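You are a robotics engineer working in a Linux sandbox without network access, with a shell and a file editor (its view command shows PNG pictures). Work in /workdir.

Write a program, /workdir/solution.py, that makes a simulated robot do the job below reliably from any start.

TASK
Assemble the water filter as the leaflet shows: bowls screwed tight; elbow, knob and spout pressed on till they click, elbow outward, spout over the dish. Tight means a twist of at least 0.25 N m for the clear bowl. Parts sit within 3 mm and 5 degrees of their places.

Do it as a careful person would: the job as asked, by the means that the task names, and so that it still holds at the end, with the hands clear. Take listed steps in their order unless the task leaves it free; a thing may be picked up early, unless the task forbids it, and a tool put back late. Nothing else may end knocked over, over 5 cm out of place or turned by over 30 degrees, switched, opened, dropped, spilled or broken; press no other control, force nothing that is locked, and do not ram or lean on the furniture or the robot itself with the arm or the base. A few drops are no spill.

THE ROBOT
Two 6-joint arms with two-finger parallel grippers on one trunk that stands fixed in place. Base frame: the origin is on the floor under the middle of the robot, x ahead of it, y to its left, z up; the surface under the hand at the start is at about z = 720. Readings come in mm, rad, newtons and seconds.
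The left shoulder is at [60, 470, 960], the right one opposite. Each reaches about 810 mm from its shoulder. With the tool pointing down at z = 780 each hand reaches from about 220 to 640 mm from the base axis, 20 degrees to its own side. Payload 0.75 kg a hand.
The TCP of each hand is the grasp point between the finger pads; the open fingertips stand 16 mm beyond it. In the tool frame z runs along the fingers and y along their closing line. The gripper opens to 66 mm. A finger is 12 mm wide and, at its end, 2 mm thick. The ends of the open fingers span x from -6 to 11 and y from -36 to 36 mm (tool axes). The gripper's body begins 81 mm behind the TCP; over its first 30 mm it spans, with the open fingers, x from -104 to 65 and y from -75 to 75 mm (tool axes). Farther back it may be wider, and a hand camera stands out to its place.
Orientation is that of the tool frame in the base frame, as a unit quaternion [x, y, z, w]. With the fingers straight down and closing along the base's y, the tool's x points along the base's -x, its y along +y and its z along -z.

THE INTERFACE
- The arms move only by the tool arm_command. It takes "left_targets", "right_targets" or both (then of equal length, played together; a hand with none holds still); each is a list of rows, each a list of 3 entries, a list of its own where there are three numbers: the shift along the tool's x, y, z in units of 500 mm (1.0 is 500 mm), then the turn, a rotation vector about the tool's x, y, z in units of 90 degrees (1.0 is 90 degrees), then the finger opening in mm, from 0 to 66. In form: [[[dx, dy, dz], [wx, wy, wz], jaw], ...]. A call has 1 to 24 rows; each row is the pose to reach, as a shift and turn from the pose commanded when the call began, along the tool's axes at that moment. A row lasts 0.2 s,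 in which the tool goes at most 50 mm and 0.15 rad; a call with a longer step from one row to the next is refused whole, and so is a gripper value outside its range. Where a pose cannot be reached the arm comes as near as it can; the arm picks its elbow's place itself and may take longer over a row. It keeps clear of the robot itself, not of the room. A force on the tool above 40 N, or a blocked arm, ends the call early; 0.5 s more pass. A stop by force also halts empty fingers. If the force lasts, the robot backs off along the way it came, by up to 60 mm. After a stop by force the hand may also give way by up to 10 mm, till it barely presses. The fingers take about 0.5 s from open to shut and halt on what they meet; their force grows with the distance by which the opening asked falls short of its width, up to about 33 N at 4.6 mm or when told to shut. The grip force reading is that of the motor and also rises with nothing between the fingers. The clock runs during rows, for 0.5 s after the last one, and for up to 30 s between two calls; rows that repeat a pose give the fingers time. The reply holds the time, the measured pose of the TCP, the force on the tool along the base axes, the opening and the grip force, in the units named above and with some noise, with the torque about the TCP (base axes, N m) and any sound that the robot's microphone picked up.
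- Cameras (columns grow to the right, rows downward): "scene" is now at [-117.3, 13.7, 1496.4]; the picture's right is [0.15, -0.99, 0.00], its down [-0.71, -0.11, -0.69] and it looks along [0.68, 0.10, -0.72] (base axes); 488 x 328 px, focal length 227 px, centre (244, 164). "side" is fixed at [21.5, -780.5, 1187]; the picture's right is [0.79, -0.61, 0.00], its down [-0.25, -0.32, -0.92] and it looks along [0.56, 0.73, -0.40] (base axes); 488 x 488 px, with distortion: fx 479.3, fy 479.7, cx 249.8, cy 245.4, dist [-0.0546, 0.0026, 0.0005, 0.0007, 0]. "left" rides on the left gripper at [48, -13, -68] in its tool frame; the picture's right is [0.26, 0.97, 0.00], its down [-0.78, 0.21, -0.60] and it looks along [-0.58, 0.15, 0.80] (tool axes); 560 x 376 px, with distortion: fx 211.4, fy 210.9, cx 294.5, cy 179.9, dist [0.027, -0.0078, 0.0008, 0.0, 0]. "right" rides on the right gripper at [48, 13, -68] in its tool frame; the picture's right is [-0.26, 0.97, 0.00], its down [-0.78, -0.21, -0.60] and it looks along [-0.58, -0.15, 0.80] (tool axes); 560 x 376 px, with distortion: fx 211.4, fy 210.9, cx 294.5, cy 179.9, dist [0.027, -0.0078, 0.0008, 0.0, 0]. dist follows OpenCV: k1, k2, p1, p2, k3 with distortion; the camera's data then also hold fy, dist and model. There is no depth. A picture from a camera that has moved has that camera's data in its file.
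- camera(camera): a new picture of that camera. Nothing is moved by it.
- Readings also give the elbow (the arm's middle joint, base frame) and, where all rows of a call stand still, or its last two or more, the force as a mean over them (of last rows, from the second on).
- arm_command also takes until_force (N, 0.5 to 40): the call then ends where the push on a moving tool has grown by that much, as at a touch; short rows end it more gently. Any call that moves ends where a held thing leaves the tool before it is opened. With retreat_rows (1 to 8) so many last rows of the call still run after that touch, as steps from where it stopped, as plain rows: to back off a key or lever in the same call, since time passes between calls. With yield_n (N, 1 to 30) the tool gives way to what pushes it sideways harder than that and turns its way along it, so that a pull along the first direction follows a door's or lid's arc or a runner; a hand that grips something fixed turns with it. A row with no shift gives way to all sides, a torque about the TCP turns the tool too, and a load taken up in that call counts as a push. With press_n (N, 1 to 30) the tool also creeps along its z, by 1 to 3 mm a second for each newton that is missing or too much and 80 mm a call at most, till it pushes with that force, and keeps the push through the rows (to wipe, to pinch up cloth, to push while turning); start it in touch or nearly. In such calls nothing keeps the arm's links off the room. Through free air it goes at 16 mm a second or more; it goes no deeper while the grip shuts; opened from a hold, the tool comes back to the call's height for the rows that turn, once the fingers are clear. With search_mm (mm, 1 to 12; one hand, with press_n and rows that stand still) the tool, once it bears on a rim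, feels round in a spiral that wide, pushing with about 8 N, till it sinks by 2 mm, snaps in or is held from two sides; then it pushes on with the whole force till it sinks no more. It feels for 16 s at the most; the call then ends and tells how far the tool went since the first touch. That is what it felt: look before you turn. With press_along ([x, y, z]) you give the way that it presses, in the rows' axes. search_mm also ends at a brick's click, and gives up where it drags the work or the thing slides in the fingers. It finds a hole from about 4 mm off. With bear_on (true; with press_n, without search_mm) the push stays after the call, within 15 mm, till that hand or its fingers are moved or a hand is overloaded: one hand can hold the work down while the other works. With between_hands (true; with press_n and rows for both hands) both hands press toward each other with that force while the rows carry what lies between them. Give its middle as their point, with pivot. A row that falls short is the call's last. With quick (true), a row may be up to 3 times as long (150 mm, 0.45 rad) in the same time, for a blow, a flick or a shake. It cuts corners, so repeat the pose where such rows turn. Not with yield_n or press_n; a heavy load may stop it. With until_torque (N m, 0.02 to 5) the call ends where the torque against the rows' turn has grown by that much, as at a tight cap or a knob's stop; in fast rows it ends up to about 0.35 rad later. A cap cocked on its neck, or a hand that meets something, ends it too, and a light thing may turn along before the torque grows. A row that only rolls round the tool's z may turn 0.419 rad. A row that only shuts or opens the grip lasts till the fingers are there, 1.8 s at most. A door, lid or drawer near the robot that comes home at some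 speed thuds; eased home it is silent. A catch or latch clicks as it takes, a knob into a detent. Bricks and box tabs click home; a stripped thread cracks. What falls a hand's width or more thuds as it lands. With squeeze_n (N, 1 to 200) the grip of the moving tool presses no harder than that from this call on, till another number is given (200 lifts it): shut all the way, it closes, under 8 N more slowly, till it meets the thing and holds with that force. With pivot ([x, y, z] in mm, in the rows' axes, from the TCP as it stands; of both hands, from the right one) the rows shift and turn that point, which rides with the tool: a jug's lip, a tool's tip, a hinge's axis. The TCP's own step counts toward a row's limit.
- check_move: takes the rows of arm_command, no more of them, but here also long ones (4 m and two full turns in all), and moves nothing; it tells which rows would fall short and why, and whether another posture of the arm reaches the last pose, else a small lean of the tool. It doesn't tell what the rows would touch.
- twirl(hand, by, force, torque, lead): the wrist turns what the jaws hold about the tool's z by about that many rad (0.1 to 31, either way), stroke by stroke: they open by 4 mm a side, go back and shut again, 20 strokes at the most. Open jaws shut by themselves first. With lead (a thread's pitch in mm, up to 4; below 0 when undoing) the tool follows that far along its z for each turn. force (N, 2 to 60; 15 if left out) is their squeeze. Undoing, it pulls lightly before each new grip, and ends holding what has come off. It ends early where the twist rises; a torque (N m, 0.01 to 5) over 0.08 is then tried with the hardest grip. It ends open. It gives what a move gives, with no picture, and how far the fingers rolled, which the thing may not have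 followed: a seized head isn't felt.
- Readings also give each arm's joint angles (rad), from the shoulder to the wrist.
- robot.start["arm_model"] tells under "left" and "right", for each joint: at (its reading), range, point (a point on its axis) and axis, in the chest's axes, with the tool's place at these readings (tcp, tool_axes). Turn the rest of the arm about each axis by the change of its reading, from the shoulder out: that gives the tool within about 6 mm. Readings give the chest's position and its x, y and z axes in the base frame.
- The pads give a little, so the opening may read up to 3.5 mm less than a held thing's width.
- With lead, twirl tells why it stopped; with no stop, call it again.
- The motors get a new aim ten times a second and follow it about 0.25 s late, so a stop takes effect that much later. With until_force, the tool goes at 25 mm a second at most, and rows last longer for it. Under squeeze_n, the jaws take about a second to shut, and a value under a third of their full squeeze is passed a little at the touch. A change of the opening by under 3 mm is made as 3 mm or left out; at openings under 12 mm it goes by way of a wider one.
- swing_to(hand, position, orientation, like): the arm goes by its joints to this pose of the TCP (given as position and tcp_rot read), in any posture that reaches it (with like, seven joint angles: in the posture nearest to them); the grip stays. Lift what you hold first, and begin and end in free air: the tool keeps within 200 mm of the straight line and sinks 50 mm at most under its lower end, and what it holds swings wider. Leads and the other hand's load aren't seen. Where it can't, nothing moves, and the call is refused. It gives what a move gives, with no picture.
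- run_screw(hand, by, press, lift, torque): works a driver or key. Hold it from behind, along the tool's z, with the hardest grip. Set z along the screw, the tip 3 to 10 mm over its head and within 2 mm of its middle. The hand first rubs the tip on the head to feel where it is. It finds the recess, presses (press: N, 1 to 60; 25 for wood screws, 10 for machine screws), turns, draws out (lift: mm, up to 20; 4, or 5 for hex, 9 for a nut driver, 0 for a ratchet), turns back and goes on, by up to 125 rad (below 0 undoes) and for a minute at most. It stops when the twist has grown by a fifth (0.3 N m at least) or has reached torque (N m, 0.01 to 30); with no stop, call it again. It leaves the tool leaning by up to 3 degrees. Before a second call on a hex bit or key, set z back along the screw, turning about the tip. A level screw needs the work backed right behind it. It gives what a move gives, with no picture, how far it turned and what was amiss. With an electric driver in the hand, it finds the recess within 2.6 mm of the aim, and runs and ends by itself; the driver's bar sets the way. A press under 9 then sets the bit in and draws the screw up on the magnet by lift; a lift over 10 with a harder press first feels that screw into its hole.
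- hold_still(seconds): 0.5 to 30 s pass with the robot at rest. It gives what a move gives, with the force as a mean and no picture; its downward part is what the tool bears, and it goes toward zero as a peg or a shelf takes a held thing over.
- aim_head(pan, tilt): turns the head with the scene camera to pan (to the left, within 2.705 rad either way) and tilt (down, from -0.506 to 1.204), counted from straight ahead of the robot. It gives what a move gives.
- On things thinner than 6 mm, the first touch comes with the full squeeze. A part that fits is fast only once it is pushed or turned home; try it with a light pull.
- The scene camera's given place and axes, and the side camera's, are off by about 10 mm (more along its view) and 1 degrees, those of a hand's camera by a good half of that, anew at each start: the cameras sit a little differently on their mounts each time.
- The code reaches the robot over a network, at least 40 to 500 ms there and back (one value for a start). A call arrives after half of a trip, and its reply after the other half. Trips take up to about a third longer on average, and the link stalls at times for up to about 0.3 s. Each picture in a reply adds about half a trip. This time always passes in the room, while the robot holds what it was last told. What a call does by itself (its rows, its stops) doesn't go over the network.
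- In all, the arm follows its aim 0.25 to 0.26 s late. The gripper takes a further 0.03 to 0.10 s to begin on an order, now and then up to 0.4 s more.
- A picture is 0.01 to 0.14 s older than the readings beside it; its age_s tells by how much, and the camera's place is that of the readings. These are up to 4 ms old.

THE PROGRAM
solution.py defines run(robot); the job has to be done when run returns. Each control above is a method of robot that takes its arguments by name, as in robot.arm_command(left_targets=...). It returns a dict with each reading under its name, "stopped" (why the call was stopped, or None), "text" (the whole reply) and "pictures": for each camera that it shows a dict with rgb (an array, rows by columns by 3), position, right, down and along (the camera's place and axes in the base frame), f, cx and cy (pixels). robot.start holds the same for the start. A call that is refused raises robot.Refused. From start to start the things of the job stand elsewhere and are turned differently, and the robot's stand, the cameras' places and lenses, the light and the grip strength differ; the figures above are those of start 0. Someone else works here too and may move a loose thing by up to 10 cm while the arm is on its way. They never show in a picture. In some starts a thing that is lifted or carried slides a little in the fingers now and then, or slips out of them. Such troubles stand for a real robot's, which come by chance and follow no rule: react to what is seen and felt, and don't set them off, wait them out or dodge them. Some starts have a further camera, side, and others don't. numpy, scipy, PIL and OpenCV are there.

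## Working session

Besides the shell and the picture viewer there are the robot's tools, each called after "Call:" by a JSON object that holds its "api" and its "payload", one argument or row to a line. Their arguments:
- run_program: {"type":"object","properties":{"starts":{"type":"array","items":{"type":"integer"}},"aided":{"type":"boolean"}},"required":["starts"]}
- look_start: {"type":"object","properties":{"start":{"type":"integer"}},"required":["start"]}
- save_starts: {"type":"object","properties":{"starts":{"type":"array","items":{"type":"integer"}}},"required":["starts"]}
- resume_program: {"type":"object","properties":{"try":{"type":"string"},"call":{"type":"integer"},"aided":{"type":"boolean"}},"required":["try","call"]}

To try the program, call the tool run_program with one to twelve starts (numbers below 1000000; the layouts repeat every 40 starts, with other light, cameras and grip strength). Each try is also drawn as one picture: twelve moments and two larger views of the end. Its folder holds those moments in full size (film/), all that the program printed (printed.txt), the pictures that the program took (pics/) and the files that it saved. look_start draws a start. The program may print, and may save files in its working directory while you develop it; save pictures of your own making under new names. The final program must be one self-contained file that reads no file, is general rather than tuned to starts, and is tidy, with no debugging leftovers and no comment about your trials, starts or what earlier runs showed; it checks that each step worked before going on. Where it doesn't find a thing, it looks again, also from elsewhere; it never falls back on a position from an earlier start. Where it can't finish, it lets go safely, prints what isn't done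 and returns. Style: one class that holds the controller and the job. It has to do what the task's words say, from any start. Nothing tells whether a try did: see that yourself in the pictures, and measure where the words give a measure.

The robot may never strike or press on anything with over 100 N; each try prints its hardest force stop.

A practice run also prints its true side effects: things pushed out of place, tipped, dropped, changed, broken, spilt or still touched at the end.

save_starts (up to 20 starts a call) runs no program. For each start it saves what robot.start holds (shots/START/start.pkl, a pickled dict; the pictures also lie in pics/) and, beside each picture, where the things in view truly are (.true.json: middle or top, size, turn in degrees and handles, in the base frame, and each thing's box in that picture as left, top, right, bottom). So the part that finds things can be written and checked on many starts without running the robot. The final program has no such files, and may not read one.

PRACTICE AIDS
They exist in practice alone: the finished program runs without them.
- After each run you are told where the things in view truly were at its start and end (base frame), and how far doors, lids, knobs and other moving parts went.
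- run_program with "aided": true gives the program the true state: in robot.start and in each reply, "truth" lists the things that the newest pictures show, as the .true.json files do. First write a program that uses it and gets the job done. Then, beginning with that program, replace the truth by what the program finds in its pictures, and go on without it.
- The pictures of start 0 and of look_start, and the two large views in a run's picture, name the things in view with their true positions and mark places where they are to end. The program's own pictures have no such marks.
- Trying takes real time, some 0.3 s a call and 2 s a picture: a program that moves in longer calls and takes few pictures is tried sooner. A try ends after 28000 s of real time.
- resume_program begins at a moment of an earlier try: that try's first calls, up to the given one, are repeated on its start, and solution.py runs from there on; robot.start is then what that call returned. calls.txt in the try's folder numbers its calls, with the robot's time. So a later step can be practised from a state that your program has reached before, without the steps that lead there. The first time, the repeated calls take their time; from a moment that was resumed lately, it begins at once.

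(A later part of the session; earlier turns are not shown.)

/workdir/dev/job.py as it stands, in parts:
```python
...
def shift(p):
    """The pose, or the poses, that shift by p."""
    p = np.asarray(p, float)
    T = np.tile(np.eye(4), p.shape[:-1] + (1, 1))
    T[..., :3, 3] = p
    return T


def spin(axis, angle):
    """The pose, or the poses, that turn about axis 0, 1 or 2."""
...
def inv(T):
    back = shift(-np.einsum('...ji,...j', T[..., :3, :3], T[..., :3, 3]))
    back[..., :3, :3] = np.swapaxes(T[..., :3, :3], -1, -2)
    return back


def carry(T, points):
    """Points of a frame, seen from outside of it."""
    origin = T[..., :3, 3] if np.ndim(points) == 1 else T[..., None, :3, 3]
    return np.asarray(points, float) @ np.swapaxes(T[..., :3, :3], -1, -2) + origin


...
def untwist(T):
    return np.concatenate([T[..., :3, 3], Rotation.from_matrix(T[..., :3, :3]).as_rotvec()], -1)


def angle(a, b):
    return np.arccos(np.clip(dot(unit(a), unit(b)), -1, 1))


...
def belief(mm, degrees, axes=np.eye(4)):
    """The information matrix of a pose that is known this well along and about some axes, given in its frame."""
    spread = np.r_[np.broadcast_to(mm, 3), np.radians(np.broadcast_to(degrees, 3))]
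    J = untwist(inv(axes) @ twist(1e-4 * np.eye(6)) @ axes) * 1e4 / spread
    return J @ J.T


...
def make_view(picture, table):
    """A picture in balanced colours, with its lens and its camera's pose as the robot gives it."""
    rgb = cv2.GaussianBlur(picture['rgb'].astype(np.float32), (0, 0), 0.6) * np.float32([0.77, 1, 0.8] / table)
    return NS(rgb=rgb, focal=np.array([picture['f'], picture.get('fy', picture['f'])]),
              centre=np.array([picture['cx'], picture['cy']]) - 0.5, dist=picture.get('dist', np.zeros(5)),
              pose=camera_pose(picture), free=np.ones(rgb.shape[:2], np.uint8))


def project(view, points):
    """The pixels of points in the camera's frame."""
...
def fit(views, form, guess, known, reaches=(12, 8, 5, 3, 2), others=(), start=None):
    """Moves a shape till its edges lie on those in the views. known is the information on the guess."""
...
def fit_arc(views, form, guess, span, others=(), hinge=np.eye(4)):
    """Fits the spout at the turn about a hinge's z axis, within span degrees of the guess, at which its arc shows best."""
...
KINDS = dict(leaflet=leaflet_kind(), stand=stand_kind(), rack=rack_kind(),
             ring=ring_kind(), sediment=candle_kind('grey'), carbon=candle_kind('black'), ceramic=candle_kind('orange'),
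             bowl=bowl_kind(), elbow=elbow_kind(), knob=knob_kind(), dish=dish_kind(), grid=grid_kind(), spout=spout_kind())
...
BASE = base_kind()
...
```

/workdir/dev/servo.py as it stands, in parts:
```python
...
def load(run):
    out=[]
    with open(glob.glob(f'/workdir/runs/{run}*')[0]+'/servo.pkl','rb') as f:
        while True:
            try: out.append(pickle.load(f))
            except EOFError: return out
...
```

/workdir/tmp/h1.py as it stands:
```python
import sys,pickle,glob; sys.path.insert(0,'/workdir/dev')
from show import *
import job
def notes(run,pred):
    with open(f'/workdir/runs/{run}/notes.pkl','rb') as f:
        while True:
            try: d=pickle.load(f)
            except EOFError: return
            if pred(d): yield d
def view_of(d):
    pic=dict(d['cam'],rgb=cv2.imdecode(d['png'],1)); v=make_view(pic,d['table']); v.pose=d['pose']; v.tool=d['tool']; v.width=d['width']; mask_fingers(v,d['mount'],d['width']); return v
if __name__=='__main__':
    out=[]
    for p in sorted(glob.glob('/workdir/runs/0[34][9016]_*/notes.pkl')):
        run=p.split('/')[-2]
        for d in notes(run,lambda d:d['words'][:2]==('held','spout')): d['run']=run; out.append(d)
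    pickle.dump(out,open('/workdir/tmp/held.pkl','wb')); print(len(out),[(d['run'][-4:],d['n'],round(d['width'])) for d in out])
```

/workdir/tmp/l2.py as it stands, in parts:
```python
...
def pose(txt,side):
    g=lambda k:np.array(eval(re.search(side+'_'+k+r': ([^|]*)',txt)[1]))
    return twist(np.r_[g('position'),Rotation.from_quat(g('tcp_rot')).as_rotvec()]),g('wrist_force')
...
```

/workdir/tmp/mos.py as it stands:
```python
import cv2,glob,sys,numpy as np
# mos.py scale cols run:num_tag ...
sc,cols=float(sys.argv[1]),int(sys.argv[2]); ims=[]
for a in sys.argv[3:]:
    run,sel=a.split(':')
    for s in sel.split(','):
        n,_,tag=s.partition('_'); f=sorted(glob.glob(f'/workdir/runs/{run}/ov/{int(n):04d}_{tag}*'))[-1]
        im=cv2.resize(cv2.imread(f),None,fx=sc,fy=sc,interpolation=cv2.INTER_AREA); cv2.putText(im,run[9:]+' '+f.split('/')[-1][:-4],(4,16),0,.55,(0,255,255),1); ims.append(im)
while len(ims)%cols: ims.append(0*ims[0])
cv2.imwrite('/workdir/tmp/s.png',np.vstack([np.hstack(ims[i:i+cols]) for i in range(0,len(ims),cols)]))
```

```bash
cd /workdir; for s in 230 233 249; do echo == $s; grep -E "swing|truth|trouble|loosened|move|lowered|held|gripped" runs/049_start$s/log.txt | sed -E 's/base \[[^]]*\] [-0-9.]* //' | awk '!s[$1 $2]++' | cut -c1-110; done
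```

```text
== 230
#93 move spout right 7.91 4.40 2.50 8 False
#100 gripped [8.3] [32.8]
#102 held spout 0.60 78 [1.34 7.1 0.30 2.65 -0.60 -1.29] [8.3]
#103 trouble the load has slipped out of the fingers
#126 move spout right 4.56 46.08 54.00 20 True
#135 gripped [21.2] [33.1]
#137 trouble the spout has slipped
#138 trouble the load has slipped out of the fingers
#160 move spout right 7.97 27.62 23.66 8 False
#167 gripped [8.3] [32.7]
#169 held spout 0.83 48 [-0.24 -0.70 -0.49 1.18 -0.79 -0.10] [8.3]
#171 held spout 0.79 46 [0.11 0.37 0.07 0.21 -0.06 0.10] [8.3]
#178 move spout right 1.99 38.50 54.00 20 True
#185 gripped [20.7] [32.9]
#187 held spout 0.55 28 [0.26 0.50 0.51 -0.62 -0.34 0.20] [20.7]
#192 swing 0.41 0.69 -2.53 [0.59 -0.18 -2.30 -2.51 0.33 1.15]
#192 truth spout[-12, -109, 140] y-165 t1 believed tilt 2.43
#193 held spout 0.42 22 [0.27 0.45 -0.13 0.07 -1.12 0.29] [20.7]
#196 lowered spout [0.49 -0.09 20.5 0.07 0.19 -0.05] [-1.20 -1.60 1.50] None
#198 lowered spout [-1.68 -0.14 -4.1 -0.15 0.03 -0.34] [-8.3 -5.2 7.7] None
#201 swing 0.49 0.74 -2.41 [0.33 -0.50 -2.59 -2.35 0.32 1.61]
#201 truth spout[-13, -112, 108] y-163 t1 believed tilt 3.18
#201 lowered spout [-5.8 -4.7 -4.6 -2.83 0.76 0.03] [-2.70 -2.80 4.3] None
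#209 swing 0.50 0.76 0.52 [-0.19 -0.47 1.12 0.58 -1.02 2.15]
#209 truth spout[-11, -112, 142] y-162 t3 believed tilt 0.89
#210 held spout 0.47 26 [0.20 0.34 -0.06 -0.76 -0.59 0.19] [20.7]
#215 lowered spout [-0.10 0.17 19.0 0.31 0.34 -0.55] [0.70 0.10 0.30] None
#217 lowered spout [-2.17 0.63 -4.1 0.20 0.36 -0.66] [-4.8 -6.1 5.7] None
#220 swing 0.49 0.51 -0.78 [-0.04 -0.68 1.16 -0.71 -0.53 1.86]
#220 truth spout[-11, -114, 108] y-161 t1 believed tilt 1.70
#220 lowered spout [-5.7 -3.5 -5.3 -0.88 1.20 -0.46] [-1.90 -2.00 5.0] None
#228 swing 0.46 0.54 0.17 [-0.02 -0.05 0.61 0.24 -0.02 1.83]
#228 truth spout[-8, -114, 142] y-160 t1 believed tilt 0.58
#229 held spout 0.63 34 [0.22 0.12 0.14 1.75 -0.43 0.08] [20.7]
#233 lowered spout [-0.14 0.05 21.0 -0.60 0.28 -0.39] [0.00 1.40 0.20] None
#235 lowered spout [-1.55 -0.91 -5.0 -0.88 -0.04 -0.42] [-6.9 -5.9 8.8] None
#238 swing 0.50 0.74 -3.53 [-0.06 -1.44 0.53 -3.4 0.00 2.19]
#238 truth spout[-15, -120, 110] y-163 t5 believed tilt 5.10
#238 lowered spout [-5.2 -4.3 -3.5 -4.5 1.02 -0.07] [-3.2 -4.3 6.6] None
#240 trouble the spout does not go into its seat
#308 move spout right 2.25 31.95 60.00 20 True
#316 gripped [20.7] [33.3]
#318 held spout 0.81 54 [-0.15 0.40 -0.81 -0.75 0.25 -0.15] [20.7]
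#323 swing 0.56 0.70 -6.99 [0.00 1.83 0.11 6.9 -0.16 2.42]
#323 truth spout[-12, -118, 132] y-149 t8 believed tilt 7.33
#324 held spout 0.62 45 [0.22 0.48 0.11 -0.82 -0.99 0.14] [20.7]
#330 lowered spout [0.07 0.25 20.9 -0.15 -0.11 -0.25] [-3.4 -0.30 1.00] None
#332 lowered spout [-1.22 -1.03 -1.39 -0.62 -0.14 0.11] [-7.9 -4.2 8.8] None
#335 swing 0.60 0.72 -0.03 [0.01 -0.02 1.16 0.06 -0.09 2.65]
#335 truth spout[-9, -123, 108] y-148 t0 believed tilt 0.83
#335 lowered spout [-2.76 -2.04 -1.86 -0.71 0.49 0.19] [-5.6 -1.60 8.2] None
#357 gripped [8.5] [33.3]
#359 held spout 0.46 53 [0.14 0.07 2.32 -0.10 0.18 -1.97] [8.5]
#361 held spout 0.49 57 [0.13 0.24 0.23 0.11 0.16 0.05] [8.5]
#362 lowered spout [-4.1 3.9 6.3 0.24 1.18 -0.71] [-1.30 -1.10 8.5]
#375 truth spout[15, -147, 107] y-92 t0
== 233
#95 move spout right 1.34 35.70 60.00 20 True
#102 gripped [20.7] [32.8]
#104 held spout 0.72 50 [-0.23 -0.25 1.82 -2.21 0.23 -0.05] [20.7]
#108 swing 0.70 0.64 -1.34 [-0.57 -0.64 -2.27 1.32 -0.61 2.35]
#108 truth spout[-9, -118, 133] y-151 t1 believed tilt 1.75
#109 held spout 0.76 52 [0.21 0.06 -0.13 -0.23 -0.77 0.22] [20.7]
#114 lowered spout [0.76 -0.17 22.2 -0.26 -0.37 0.28] [-1.80 0.10 0.50] None
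#116 lowered spout [-2.64 -0.60 16.5 -0.52 -0.14 0.16] [-4.7 -1.20 4.8] None
#117 lowered spout [0.64 -3.6 10.8 -0.43 0.64 -0.57] [-1.50 -0.30 0.60] stopped in row 7 (right hand): it sank
#120 swing 0.35 0.64 -25.96 [-0.02 6.4 0.78 25.8 -0.34 1.95]
#120 truth spout[-19, -91, 110] y-151 t25 believed tilt 25.32
#120 lowered spout [0.76 3.0 11.7 25.3 0.84 -0.85] [-4.2 -1.40 6.0] None
#128 swing 0.56 0.70 2.70 [-0.26 -1.80 -2.81 -2.67 0.18 2.43]
#128 truth spout[-11, -121, 133] y-149 t2 believed tilt 2.18
#129 held spout 0.57 58 [-0.08 -0.44 0.35 -0.40 0.62 0.06] [20.7]
#129 trouble the spout has swung too far in the fingers
#157 move spout right 1.52 41.41 54.00 20 True
#165 gripped [20.4] [33.3]
#167 held spout 0.76 39 [-0.26 -0.64 -0.27 -1.28 0.30 -0.13] [20.4]
#171 swing 0.53 0.58 2.50 [-0.13 0.46 -1.77 2.47 0.27 1.85]
#171 truth spout[-12, -110, 126] y-167 t1 believed tilt 2.81
#172 held spout 0.63 29 [-0.43 -2.97 0.08 0.87 0.73 -0.26] [20.4]
#175 lowered spout [-0.57 -0.04 22.2 -0.37 -0.07 -0.23] [-3.3 -0.70 2.00] None
#177 lowered spout [-2.03 -6.2 20.4 -1.32 0.77 0.21] [-1.70 0.40 5.3] None
#178 lowered spout [0.60 -16.2 11.3 -0.90 0.37 0.98] [-0.90 0.80 0.10] stopped in row 7 (right hand): it sank 
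#179 trouble the load has slipped out of the fingers
#240 move spout right 3.34 41.71 60.00 20 True
#244 trouble the spout is not where it was
#303 move spout right 6.82 14.41 16.68 20 False
#310 gripped [20.7] [33.1]
#312 held spout 0.58 56 [0.32 -0.35 0.30 0.43 -0.22 -0.01] [20.7]
#314 held spout 0.67 63 [0.14 -0.95 0.10 -0.79 0.88 0.34] [20.7]
#324 move spout right 1.79 38.50 54.00 20 True
#330 gripped [20.7] [32.6]
#332 held spout 0.65 45 [-0.31 -0.50 1.07 -2.17 0.85 -0.26] [20.7]
#337 swing 0.55 0.75 -5.93 [0.43 2.03 -0.16 5.9 -0.05 -0.72]
#337 truth spout[-7, -127, 134] y-134 t6 believed tilt 6.32
#338 held spout 0.54 39 [-0.12 0.41 -0.44 0.69 0.36 -0.10] [20.4]
#342 lowered spout [-0.62 0.51 20.5 -0.00 0.08 0.06] [-2.90 -0.60 0.10] None
#344 lowered spout [-0.68 -0.60 1.81 -0.19 0.52 0.79] [-7.7 -2.50 4.6] None
#347 swing 0.52 0.81 1.41 [0.23 -0.77 -1.90 -1.50 0.21 4.3]
#347 truth spout[-6, -132, 108] y-132 t0 believed tilt 1.43
#347 lowered spout [-0.40 -1.33 0.82 -1.23 0.30 0.55] [-8.1 -2.90 6.7] None
#366 gripped [8.5] [33.5]
#368 held spout 0.48 56 [-0.13 -0.13 1.37 -0.37 -0.20 -1.78] [8.5]
#372 held spout 0.47 55 [-0.04 0.00 0.23 0.08 -0.00 0.04] [8.5]
#373 lowered spout [-2.12 0.89 3.6 0.34 0.74 0.32] [1.80 1.10 4.5]
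#387 truth spout[15, -147, 107] y-90 t0
== 249
#93 move spout right 1.39 31.12 48.00 20 True
#101 gripped [20.8] [33.3]
#103 held spout 0.62 34 [0.39 -0.04 0.09 -0.91 -1.26 0.29] [20.8]
#104 loosened 8 [21.4] [8.7]
#110 swing 0.25 0.37 -11.15 [1.19 -4.6 -2.62 -10.8 -2.49 3.00]
#110 truth spout[-22, -106, 124] y-139 t28 believed tilt 10.69
#111 held spout 0.16 8 [0.14 -0.67 0.01 0.15 0.14 -0.03] [20.6]
#115 lowered spout [0.65 -0.09 19.0 0.06 0.08 0.01] [-4.3 -1.40 0.10] None
#117 lowered spout [-4.7 -2.89 14.7 -0.56 0.86 -0.40] [-3.8 -2.30 3.4] None
#118 lowered spout [-6.9 -3.9 6.7 -0.76 1.47 -0.57] [-1.40 1.20 -0.10] stopped in row 7 (right hand): it sank 
#126 swing 0.21 0.31 -9.76 [0.78 -3.4 0.13 -9.3 -2.68 1.32]
#126 truth spout[-36, -78, 95] y-145 t70 believed tilt 0.35
#127 held spout 0.22 11 [-0.13 1.09 0.01 0.88 -0.13 0.08] [20.6]
#131 lowered spout [0.20 0.38 18.7 -0.02 0.02 -0.26] [-0.10 0.90 1.20] None
#133 lowered spout [-2.11 -1.51 6.4 -0.60 0.32 -0.23] [-4.6 -2.20 4.1] None
#136 swing 0.17 0.35 -13.96 [1.29 -4.6 0.02 -13.5 -3.1 1.00]
#136 truth spout[-24, -70, 75] y-148 t73 believed tilt 1.47
#136 lowered spout [-10.0 -0.60 4.1 -0.59 1.58 -1.08] [0.40 -0.80 4.3] None
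#144 swing 0.22 0.30 -7.73 [0.59 -2.67 0.20 -7.3 -2.36 1.87]
#144 truth spout[-32, -75, 98] y-146 t73 believed tilt 0.26
#145 held spout 0.27 14 [0.13 -0.32 0.00 -0.29 -0.23 0.04] [20.6]
#153 lowered spout [0.26 0.07 20.8 -0.27 -0.01 0.03] [2.90 1.60 -2.00] None
#155 lowered spout [-4.8 -0.89 6.7 -0.56 0.57 -0.47] [-5.2 -2.10 4.8] None
#158 swing 0.26 0.39 -11.52 [1.07 -4.2 -0.75 -11.1 -2.77 0.68]
#158 truth spout[-22, -74, 76] y-147 t71 believed tilt 12.48
#158 lowered spout [-10.5 -2.14 3.4 -12.0 -1.26 -0.70] [-1.30 -1.20 6.0] None
#160 trouble the spout does not go into its seat
#229 move spout right 1.70 27.58 54.00 20 True
#237 gripped [20.6] [33.1]
#239 held spout 0.48 24 [0.50 -1.14 -0.05 0.22 0.34 -0.09] [20.6]
#244 swing 0.48 0.57 -0.84 [0.01 0.32 2.87 -0.70 -0.46 -1.81]
#244 truth spout[-7, -99, 134] y165 t2 believed tilt 0.50
#245 held spout 0.53 27 [0.19 -0.74 0.03 -0.05 0.42 -0.17] [20.6]
#248 lowered spout [-0.08 0.16 21.4 0.28 -0.01 0.16] [-3.5 -0.40 2.30] None
#250 lowered spout [-0.90 -0.70 13.8 -0.27 0.15 0.32] [-5.3 -3.5 5.2] None
#251 lowered spout [2.15 -2.01 0.14 -1.41 1.21 -1.18] [-0.40 -0.50 0.80] stopped in row 7 (right hand): it san
#254 swing 0.35 0.71 3.59 [-0.58 1.41 -1.05 2.56 2.74 -2.18]
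#254 truth spout[-3, -91, 108] y159 t0 believed tilt 3.01
#254 lowered spout [0.73 -3.4 -1.07 1.33 3.1 -1.11] [-2.30 -3.4 5.5] None
#273 gripped [8.6] [33.7]
#275 held spout 0.56 62 [0.00 -0.14 3.8 -0.27 0.11 -2.05] [8.4]
#278 held spout 0.42 47 [-0.05 -0.03 0.20 0.03 0.20 0.04] [8.6]
#279 lowered spout [0.97 1.01 4.3 -0.19 0.29 -0.32] [0.50 0.70 5.0]
#292 truth spout[14, -148, 107] y-87 t0
```

```bash
cd /workdir && python3 tmp/mos.py 0.55 3 049_start249:110_swing,126_swing,244_swing 049_start233:120_swing,171_swing,172_held; for s in 210 244 258 241 242 246 247; do echo == $s; grep -E "swing|truth|trouble|loosened|lowered" runs/049_start$s/log.txt | sed -E 's/base \[[^]]*\] [-0-9.]* //' | awk '!s[$1 $2]++' | cut -c1-100; done
```

```text
== 210
#106 swing 0.00 0.00 -14.00 [1.16 4.3 1.16 13.5 -3.6 -0.13]
#106 truth spout[7, -144, 131] y-109 t2 believed tilt 0.41
#109 lowered spout [-0.20 -0.48 23.6 0.19 -0.04 -0.09] [0.00 0.60 0.90] None
#111 lowered spout [0.68 -0.29 16.7 0.41 -0.10 -0.15] [-6.1 -3.4 4.1] None
#112 lowered spout [1.67 -0.19 4.3 0.29 0.14 -0.17] [-0.10 0.00 0.00] stopped in row 7 (right hand):
#115 swing 0.00 0.00 -14.00 [1.15 4.2 1.70 13.5 -3.5 -0.25]
#115 truth spout[3, -142, 108] y-110 t0 believed tilt 0.89
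#115 lowered spout [1.46 0.17 3.7 0.58 0.44 -0.16] [-3.9 -4.5 6.5] None
#140 lowered spout [-2.36 0.04 2.39 0.12 0.36 -0.01] [2.70 1.80 3.9]
#153 truth spout[14, -148, 107] y-90 t0
== 244
#104 loosened 8 [21.6] [10.3]
#109 swing 0.00 0.00 -14.00 [1.07 -4.2 0.89 -13.5 -3.4 0.33]
#109 truth spout[-12, -93, 133] y-179 t9 believed tilt 0.38
#115 lowered spout [-0.97 -0.05 20.8 0.22 0.46 -0.07] [-0.10 -0.40 -0.30] None
#117 lowered spout [-1.48 -0.78 9.7 -0.09 0.39 -0.12] [-3.0 -2.80 5.5] None
#120 swing 0.00 0.00 -14.00 [1.08 -4.2 1.00 -13.5 -3.5 0.19]
#120 truth spout[-11, -105, 108] y-178 t1 believed tilt 0.37
#120 lowered spout [-2.03 1.18 -0.99 -0.09 0.15 -0.49] [-4.0 -3.7 6.5] None
#142 lowered spout [-0.78 1.18 5.0 0.26 0.35 -0.59] [0.50 0.10 6.4]
#156 truth spout[14, -148, 107] y-90 t0
== 258
#127 swing 0.00 0.00 -14.00 [-0.02 -4.4 0.85 -13.9 0.16 0.41]
#127 truth spout[-13, -111, 138] y-165 t3 believed tilt 0.67
#131 lowered spout [-0.54 -0.07 21.3 -0.17 0.26 0.00] [-1.80 0.20 1.60] None
#133 lowered spout [-1.06 -1.63 9.2 -0.63 0.41 0.22] [-4.3 -1.20 6.0] None
#136 swing 0.00 0.00 -14.00 [-0.02 -4.4 0.85 -13.9 0.16 0.41]
#136 truth spout[-10, -114, 108] y-163 t0 believed tilt 0.95
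#136 lowered spout [-2.90 -0.88 -3.5 -0.21 0.77 0.06] [-1.40 0.70 5.1] None
#160 lowered spout [-0.18 1.87 4.6 0.62 0.46 0.26] [2.50 -1.60 8.8]
#175 truth spout[14, -148, 107] y-90 t0
== 241
#126 loosened 6 [21.3] [7.0]
#132 swing 0.60 0.70 -13.83 [-0.03 4.3 0.82 13.8 -0.29 1.51]
#132 truth  believed tilt 14.31
#136 lowered spout [-0.44 3.6 21.0 -0.01 0.04 -0.04] [-1.50 -3.1 2.00] None
#138 lowered spout [0.18 0.79 6.9 -0.41 -0.08 -0.27] [-5.7 -7.3 5.6] None
#141 swing 0.35 0.61 9.77 [0.05 -3.2 -0.35 -9.7 0.14 -0.19]
#141 truth spout[32, -80, 108] y93 t0 believed tilt 1.64
#141 lowered spout [2.14 -3.7 0.35 -9.8 -0.73 -0.10] [-1.00 -4.5 5.5] None
#173 lowered spout [-4.1 2.62 1.05 0.32 1.42 -0.32] [1.70 0.50 8.3]
#186 truth spout[12, -147, 107] y-90 t0
== 242
#130 loosened 4 [21.4] [5.5]
#136 swing 0.47 0.71 -20.13 [0.39 6.7 -0.73 20.0 0.86 3.2]
#136 truth spout[-16, -112, 129] y-136 t22 believed tilt 20.65
#140 lowered spout [0.33 0.01 22.2 -0.12 0.03 -0.01] [-4.1 -0.70 1.10] None
#142 lowered spout [-3.3 0.49 15.2 -0.50 0.39 -0.31] [-4.0 -2.00 5.3] None
#143 lowered spout [1.51 -3.9 8.7 -0.05 0.87 -0.54] [-0.30 -0.70 1.60] stopped in row 7 (right hand)
#146 swing 0.73 0.87 0.79 [0.31 0.03 0.59 -0.86 -0.38 4.7]
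#146 truth spout[-5, -132, 109] y-132 t0 believed tilt 1.37
#146 lowered spout [1.55 -0.68 0.26 -0.60 1.07 -1.01] [-4.3 -2.40 4.3] None
#170 lowered spout [-0.76 1.47 0.77 0.80 0.61 -0.40] [2.50 0.40 4.8]
#185 truth spout[15, -147, 107] y-91 t0
== 246
#104 loosened 6 [21.2] [8.3]
#110 swing 0.39 0.71 1.47 [0.16 -0.60 1.96 -1.49 -0.07 -1.09]
#110 truth spout[-8, -132, 134] y-134 t3 believed tilt 0.97
#115 lowered spout [-0.34 -0.08 19.9 0.07 0.28 -0.48] [-0.80 0.60 0.20] None
#117 lowered spout [-1.65 -0.09 -0.11 -0.15 0.37 -0.65] [-4.4 -3.9 5.5] None
#120 swing 0.34 0.60 5.30 [-0.39 -2.41 0.84 -5.2 -0.64 1.18]
#120 truth spout[-6, -132, 108] y-133 t0 believed tilt 5.49
#120 lowered spout [-2.24 -1.50 -1.47 -5.3 0.71 -0.28] [-3.3 -4.5 7.1] None
#145 lowered spout [-2.12 0.22 4.2 0.15 0.17 -0.06] [1.50 0.50 7.2]
#159 truth spout[14, -148, 107] y-91 t0
== 247
#125 loosened 4 [21.6] [3.2]
#131 swing 0.34 0.74 -16.51 [-0.29 4.9 -0.72 16.4 -0.34 1.25]
#131 truth spout[-14, -117, 131] y-135 t18 believed tilt 17.17
#137 lowered spout [0.40 0.95 17.9 0.03 0.22 -0.37] [-1.10 -0.90 0.60] None
#139 lowered spout [-4.2 0.63 17.4 -0.60 0.82 -0.63] [-3.7 -2.60 5.2] None
#140 lowered spout [-1.95 -13.7 16.5 -0.44 1.30 -1.32] [-3.1 -2.60 5.5] None
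#148 swing 0.45 0.69 1.08 [-0.14 -0.86 -0.67 -1.08 -0.58 2.15]
#148 truth spout[-1, -134, 136] y-131 t1 believed tilt 0.73
#153 lowered spout [-0.07 0.65 18.1 -0.09 -0.14 -0.48] [-1.50 -1.40 1.20] None
#155 lowered spout [0.56 -2.00 15.2 -0.48 -0.31 0.52] [-4.6 -4.6 5.4] None
#156 lowered spout [1.00 -0.66 3.2 -0.55 0.22 -0.16] [2.00 -0.10 2.20] stopped in row 7 (right hand)
#159 swing 0.35 0.69 3.97 [-0.11 -1.13 -1.08 -3.9 -0.54 2.08]
#159 truth spout[-5, -133, 108] y-131 t0 believed tilt 1.27
#159 lowered spout [0.91 -2.58 2.47 -4.7 0.32 -0.09] [-4.7 -3.0 6.6] None
#186 lowered spout [-5.3 -0.33 1.97 0.08 0.48 0.17] [3.7 2.90 5.8]
#200 truth spout[15, -148, 107] y-89 t0
```

View /workdir/tmp/s.png

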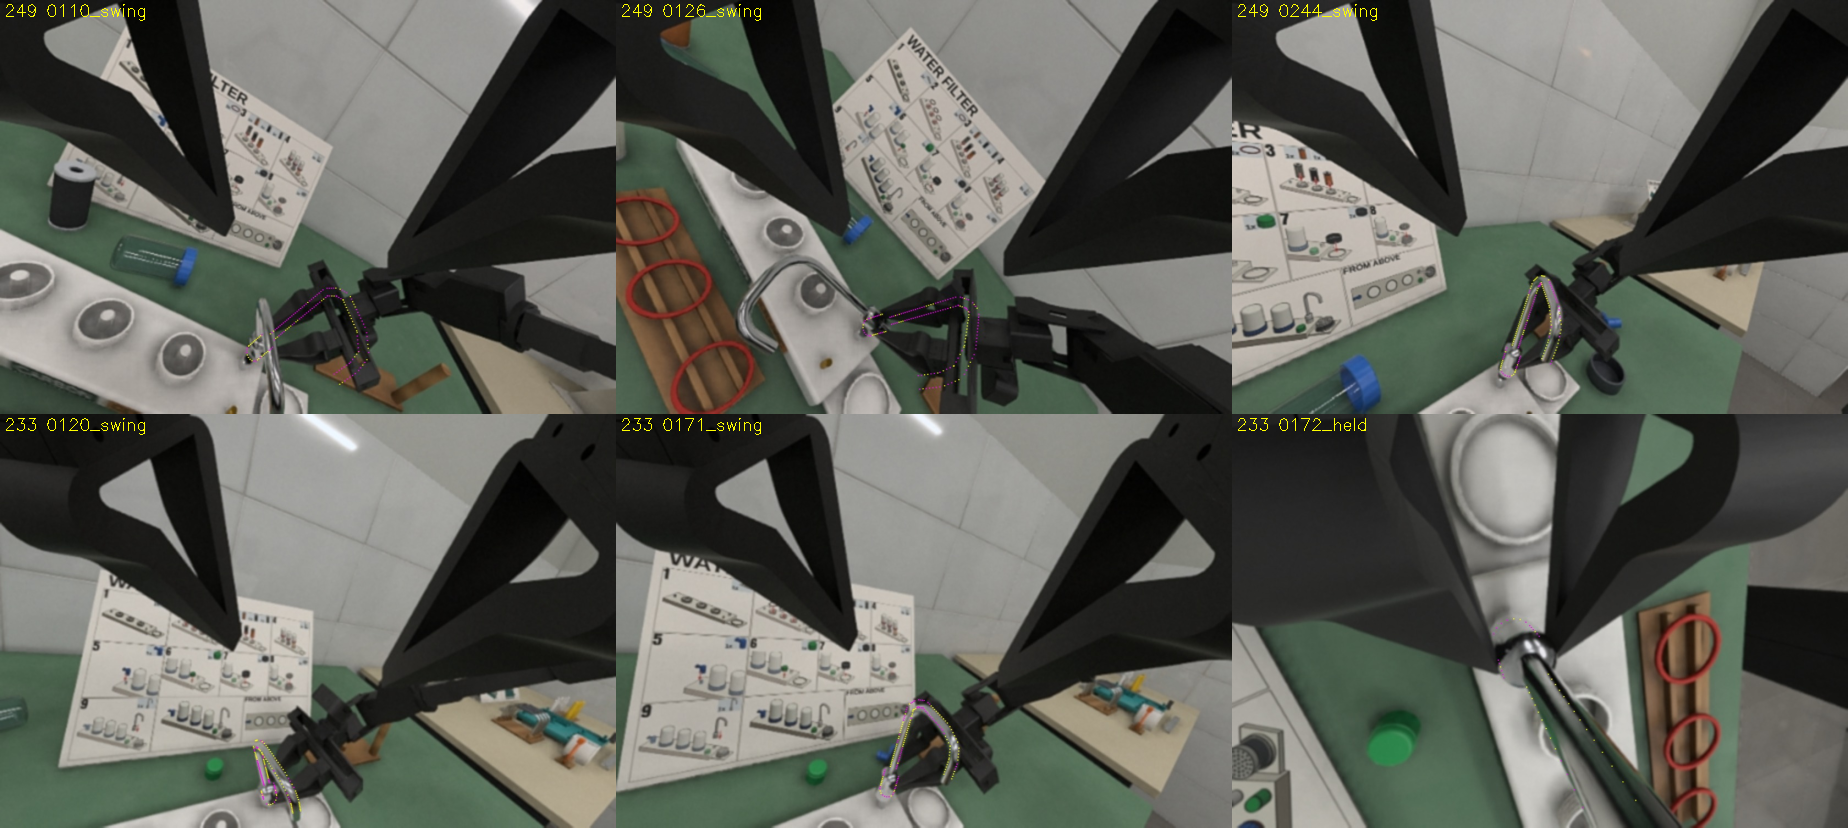

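```bash
cd /workdir && python3 tmp/mos.py 0.4 3 049_start210:106_swing 049_start244:109_swing 049_start258:127_swing && cp tmp/s.png tmp/a.png && cat > tmp/w2.py <<'E'
import sys,glob; sys.path.insert(0,'/workdir/dev')
from harness import *
def heads():
    for p in sorted(glob.glob('/workdir/runs/049_*/head.pkl')):
        with open(p,'rb') as f:
            while True:
                try: d=pickle.load(f)
                except EOFError: break
                d['run']=p.split('/')[-2][-3:]; yield d
if __name__=='__main__':
    ims=[]
    for d in heads():
        v=make_view(d['picture'],d['table']); c=project(v,carry(inv(v.pose),carry(d['guess'],[20,0,80]))).astype(int)
        im=cv2.resize(np.pad(d['picture']['rgb'],((50,50),(50,50),(0,0)))[c[1]+15:c[1]+85,c[0]+15:c[0]+85],None,fx=3,fy=3,interpolation=cv2.INTER_CUBIC)
        t=[t['tilt'] for t in d['truth'] if 'spout' in t['name']]
        cv2.putText(im,f"{d['run']} {d['n']} t{t}",(3,14),0,.45,(255,255,0)); ims.append(im)
    while len(ims)%9: ims.append(0*ims[0])
    cv2.imwrite('/workdir/tmp/s.png',np.vstack([np.hstack(ims[i:i+9]) for i in range(0,len(ims),9)])[...,::-1])
E
python3 tmp/w2.py
```

```text
(no output)
```

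View /workdir/tmp/a.png

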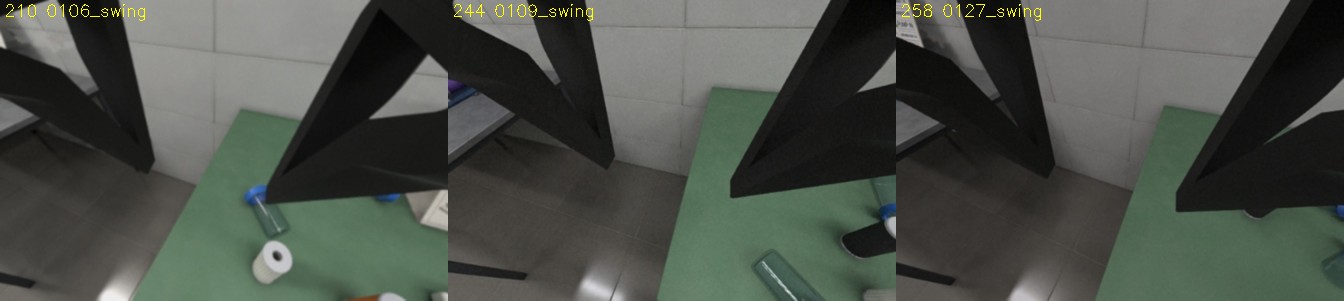

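View /workdir/tmp/s.png

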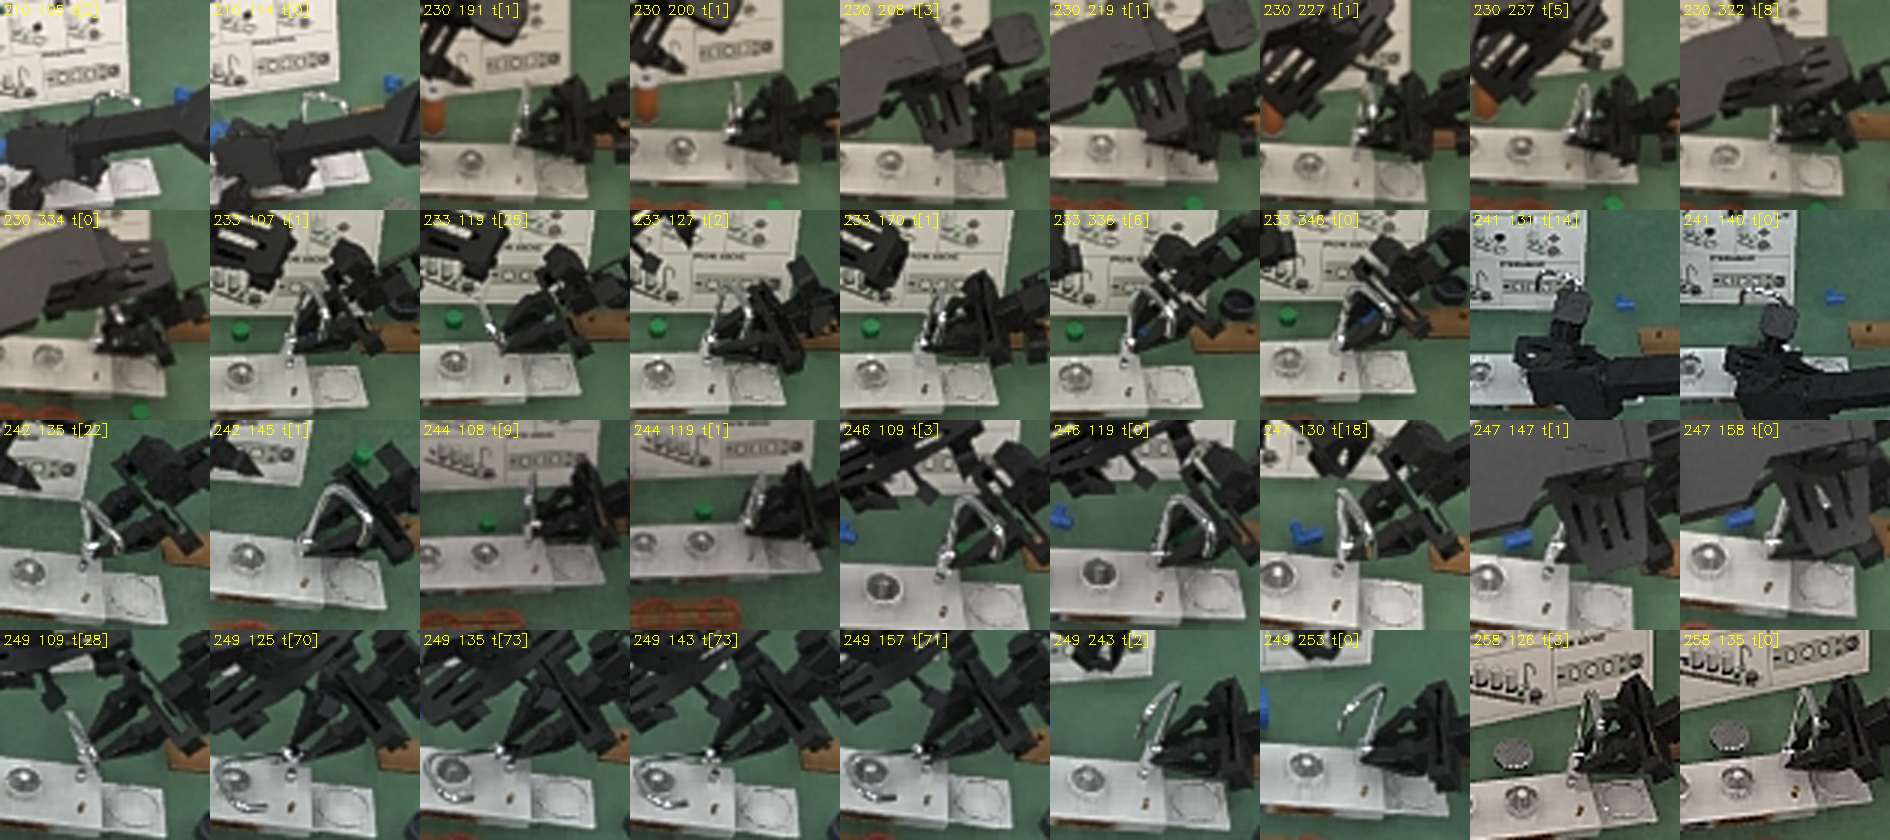

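```bash
cd /workdir/tmp && cat > w3.py <<'E'
from h1 import *
from multiprocessing import Pool
def pairs():
    out=[]
    for p in sorted(glob.glob('/workdir/runs/0[45][09]_*/notes.pkl')):
        run=p.split('/')[-2]; N=list(notes(run,lambda d:d['words'][0]=='swing' or d['words'][:2]==('held','spout')))
        for a,b in zip(N,N[1:]):
            if a['words'][0]=='swing' and b['n']==a['n']+1 and a['words'][1]>0:
                t=[t for t in a['truth']+b['truth'] if 'spout' in t['name']]
                if t: out.append((run[-3:],a,b,t[0]))
    return out
form=KINDS['spout'].form
def err(T,t): return np.r_[carry(T,[35,0,79.5])-t['centre'],np.degrees(angle(T[:3,2],Z))-t['tilt']]
def one(x):
    run,a,b,t=x; w,o=view_of(a),view_of(b); guess,hinge=a['guess'],a['hinge']; others=[(BASE.form,a['base'])]
    pads=hinge@spin(0,-np.pi/2)
    o_=f"{run} {a['n']} t{t['tilt']:2d} old {err(b['fit'],t).round(1)}"
    r=fit_arc([w],form,guess,44,others,hinge); sw=untwist(inv(guess@hinge)@r.pose@hinge)[5]
    g=guess@hinge@spin(2,sw)@inv(hinge); pads=inv(g)@guess@pads
    known=belief((4,0.4,4),(4,5,4),pads)
    R=[fit([w,o],form,g,known,re,others,start=g@shift(s*Z)) for re in ((4,3,2),(9,5,3,2)) for s in (0,-6,6)]
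    r2=max(R,key=lambda r:r.count); n=len(r2.edges[0].points)
    return o_+f" | arc {r.merit:.2f} {r.share:.2f} joint {err(r2.pose,t).round(1)} {r2.hit[:n].mean():.2f} {r2.hit[n:].mean():.2f} mouth move {(r2.pose-b['fit'])[:3,3].round(1)}"
if __name__=='__main__':
    with Pool(2) as p:
        for o in p.imap(one,pairs()): print(o)
E
time python3 w3.py
```

```text
230 192 t 1 old [ 8.4 -2.5 -5.6  1.7] | arc 0.41 0.69 joint [ 8.  -2.8 -7.6  1.4] 0.72 0.45 mouth move [ 2.1  0.2 -0.9]
230 209 t 3 old [ 8.9  1.3 -7.1 -2.9] | arc 0.50 0.76 joint [ 9.3  3.2 -6.6 -1.5] 0.78 0.35 mouth move [1.7 1.1 1. ]
230 228 t 1 old [ 8.5  6.9 -8.   1.4] | arc 0.46 0.54 joint [ 8.3  4.  -5.8  0.6] 0.68 0.66 mouth move [1.2 0.4 2.7]
230 323 t 8 old [ 7.3  7.1 -0.3 -1.4] | arc 0.56 0.70 joint [ 7.8  6.  -0.7  0. ] 0.69 0.77 mouth move [ 0.9 -1.4 -0.2]
233 108 t 1 old [ 3.7 -0.5  0.8  0.8] | arc 0.70 0.64 joint [ 2.4  2.4 -0.8 -0.5] 0.75 0.43 mouth move [-1.2  5.6 -1.3]
233 128 t 2 old [ 2.8 -0.6 -2.6  0.6] | arc 0.56 0.70 joint [ 2.9  0.6 -3.2 -0.2] 0.73 0.61 mouth move [-0.7  1.8 -0.8]
233 171 t 1 old [3.5 7.9 7.6 2.8] | arc 0.53 0.58 joint [1.4 3.5 5.1 1.3] 0.61 0.39 mouth move [-2.5 -0.9 -2.9]
233 337 t 6 old [-0.2  3.4 -3.1  1.1] | arc 0.55 0.75 joint [ 0.1  2.7 -4.4  1.2] 0.78 0.57 mouth move [-0.6 -0.3 -1.7]
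241 132 t14 old [ 2.2 -4.  -0.8 -0.2] | arc 0.60 0.70 joint [ 1.  -3.3 -0.2  1. ] 0.68 0.67 mouth move [-3.   1.6  1. ]
242 136 t22 old [ 7.3  3.4 -1.2 -1.4] | arc 0.47 0.71 joint [ 6.5  2.4 -4.6 -1.5] 0.66 0.59 mouth move [-2.6 -0.8 -4.4]
246 110 t 3 old [ 7.5  2.9  0.2 -2.5] | arc 0.39 0.71 joint [ 9.6  2.5  0.1 -2.1] 0.75 0.45 mouth move [ 1.6  0.2 -0.1]
247 131 t18 old [ 1.   1.2  0.6 -0.3] | arc 0.34 0.74 joint [ 0.6 -1.7 -4.5 -0.3] 0.72 0.58 mouth move [-0.9 -2.4 -5.5]
247 148 t 1 old [-0.9  2.5  0.5 -0.6] | arc 0.45 0.69 joint [-2.8  2.4 -3.5 -0.2] 0.73 0.48 mouth move [-1.5 -1.4 -4.1]
249 110 t28 old [ 18.5 -33.9  10.8 -17.5] | arc 0.25 0.37 joint [ 17.4 -35.3   6.6 -17.3] 0.37 0.15 mouth move [-1.  -0.3 -3.9]
249 126 t70 old [ 24.1 -49.2  39.9 -68.7] | arc 0.21 0.31 joint [ 26.1 -57.4  40.8 -62.3] 0.31 0.26 mouth move [-2.4  2.1  0.5]
249 144 t73 old [ 22.1 -50.7  38.4 -72.9] | arc 0.22 0.30 joint [ 25.2 -58.9  39.2 -66.2] 0.31 0.18 mouth move [-3.1  0.8 -0.3]
249 244 t 2 old [-3.4 -1.4 -1.5 -1.5] | arc 0.48 0.57 joint [-4.1 -2.9 -1.7 -0.7] 0.65 0.46 mouth move [-2.3 -0.9 -0.9]
real	0m5.966s
user	0m7.644s
sys	0m0.216s
```

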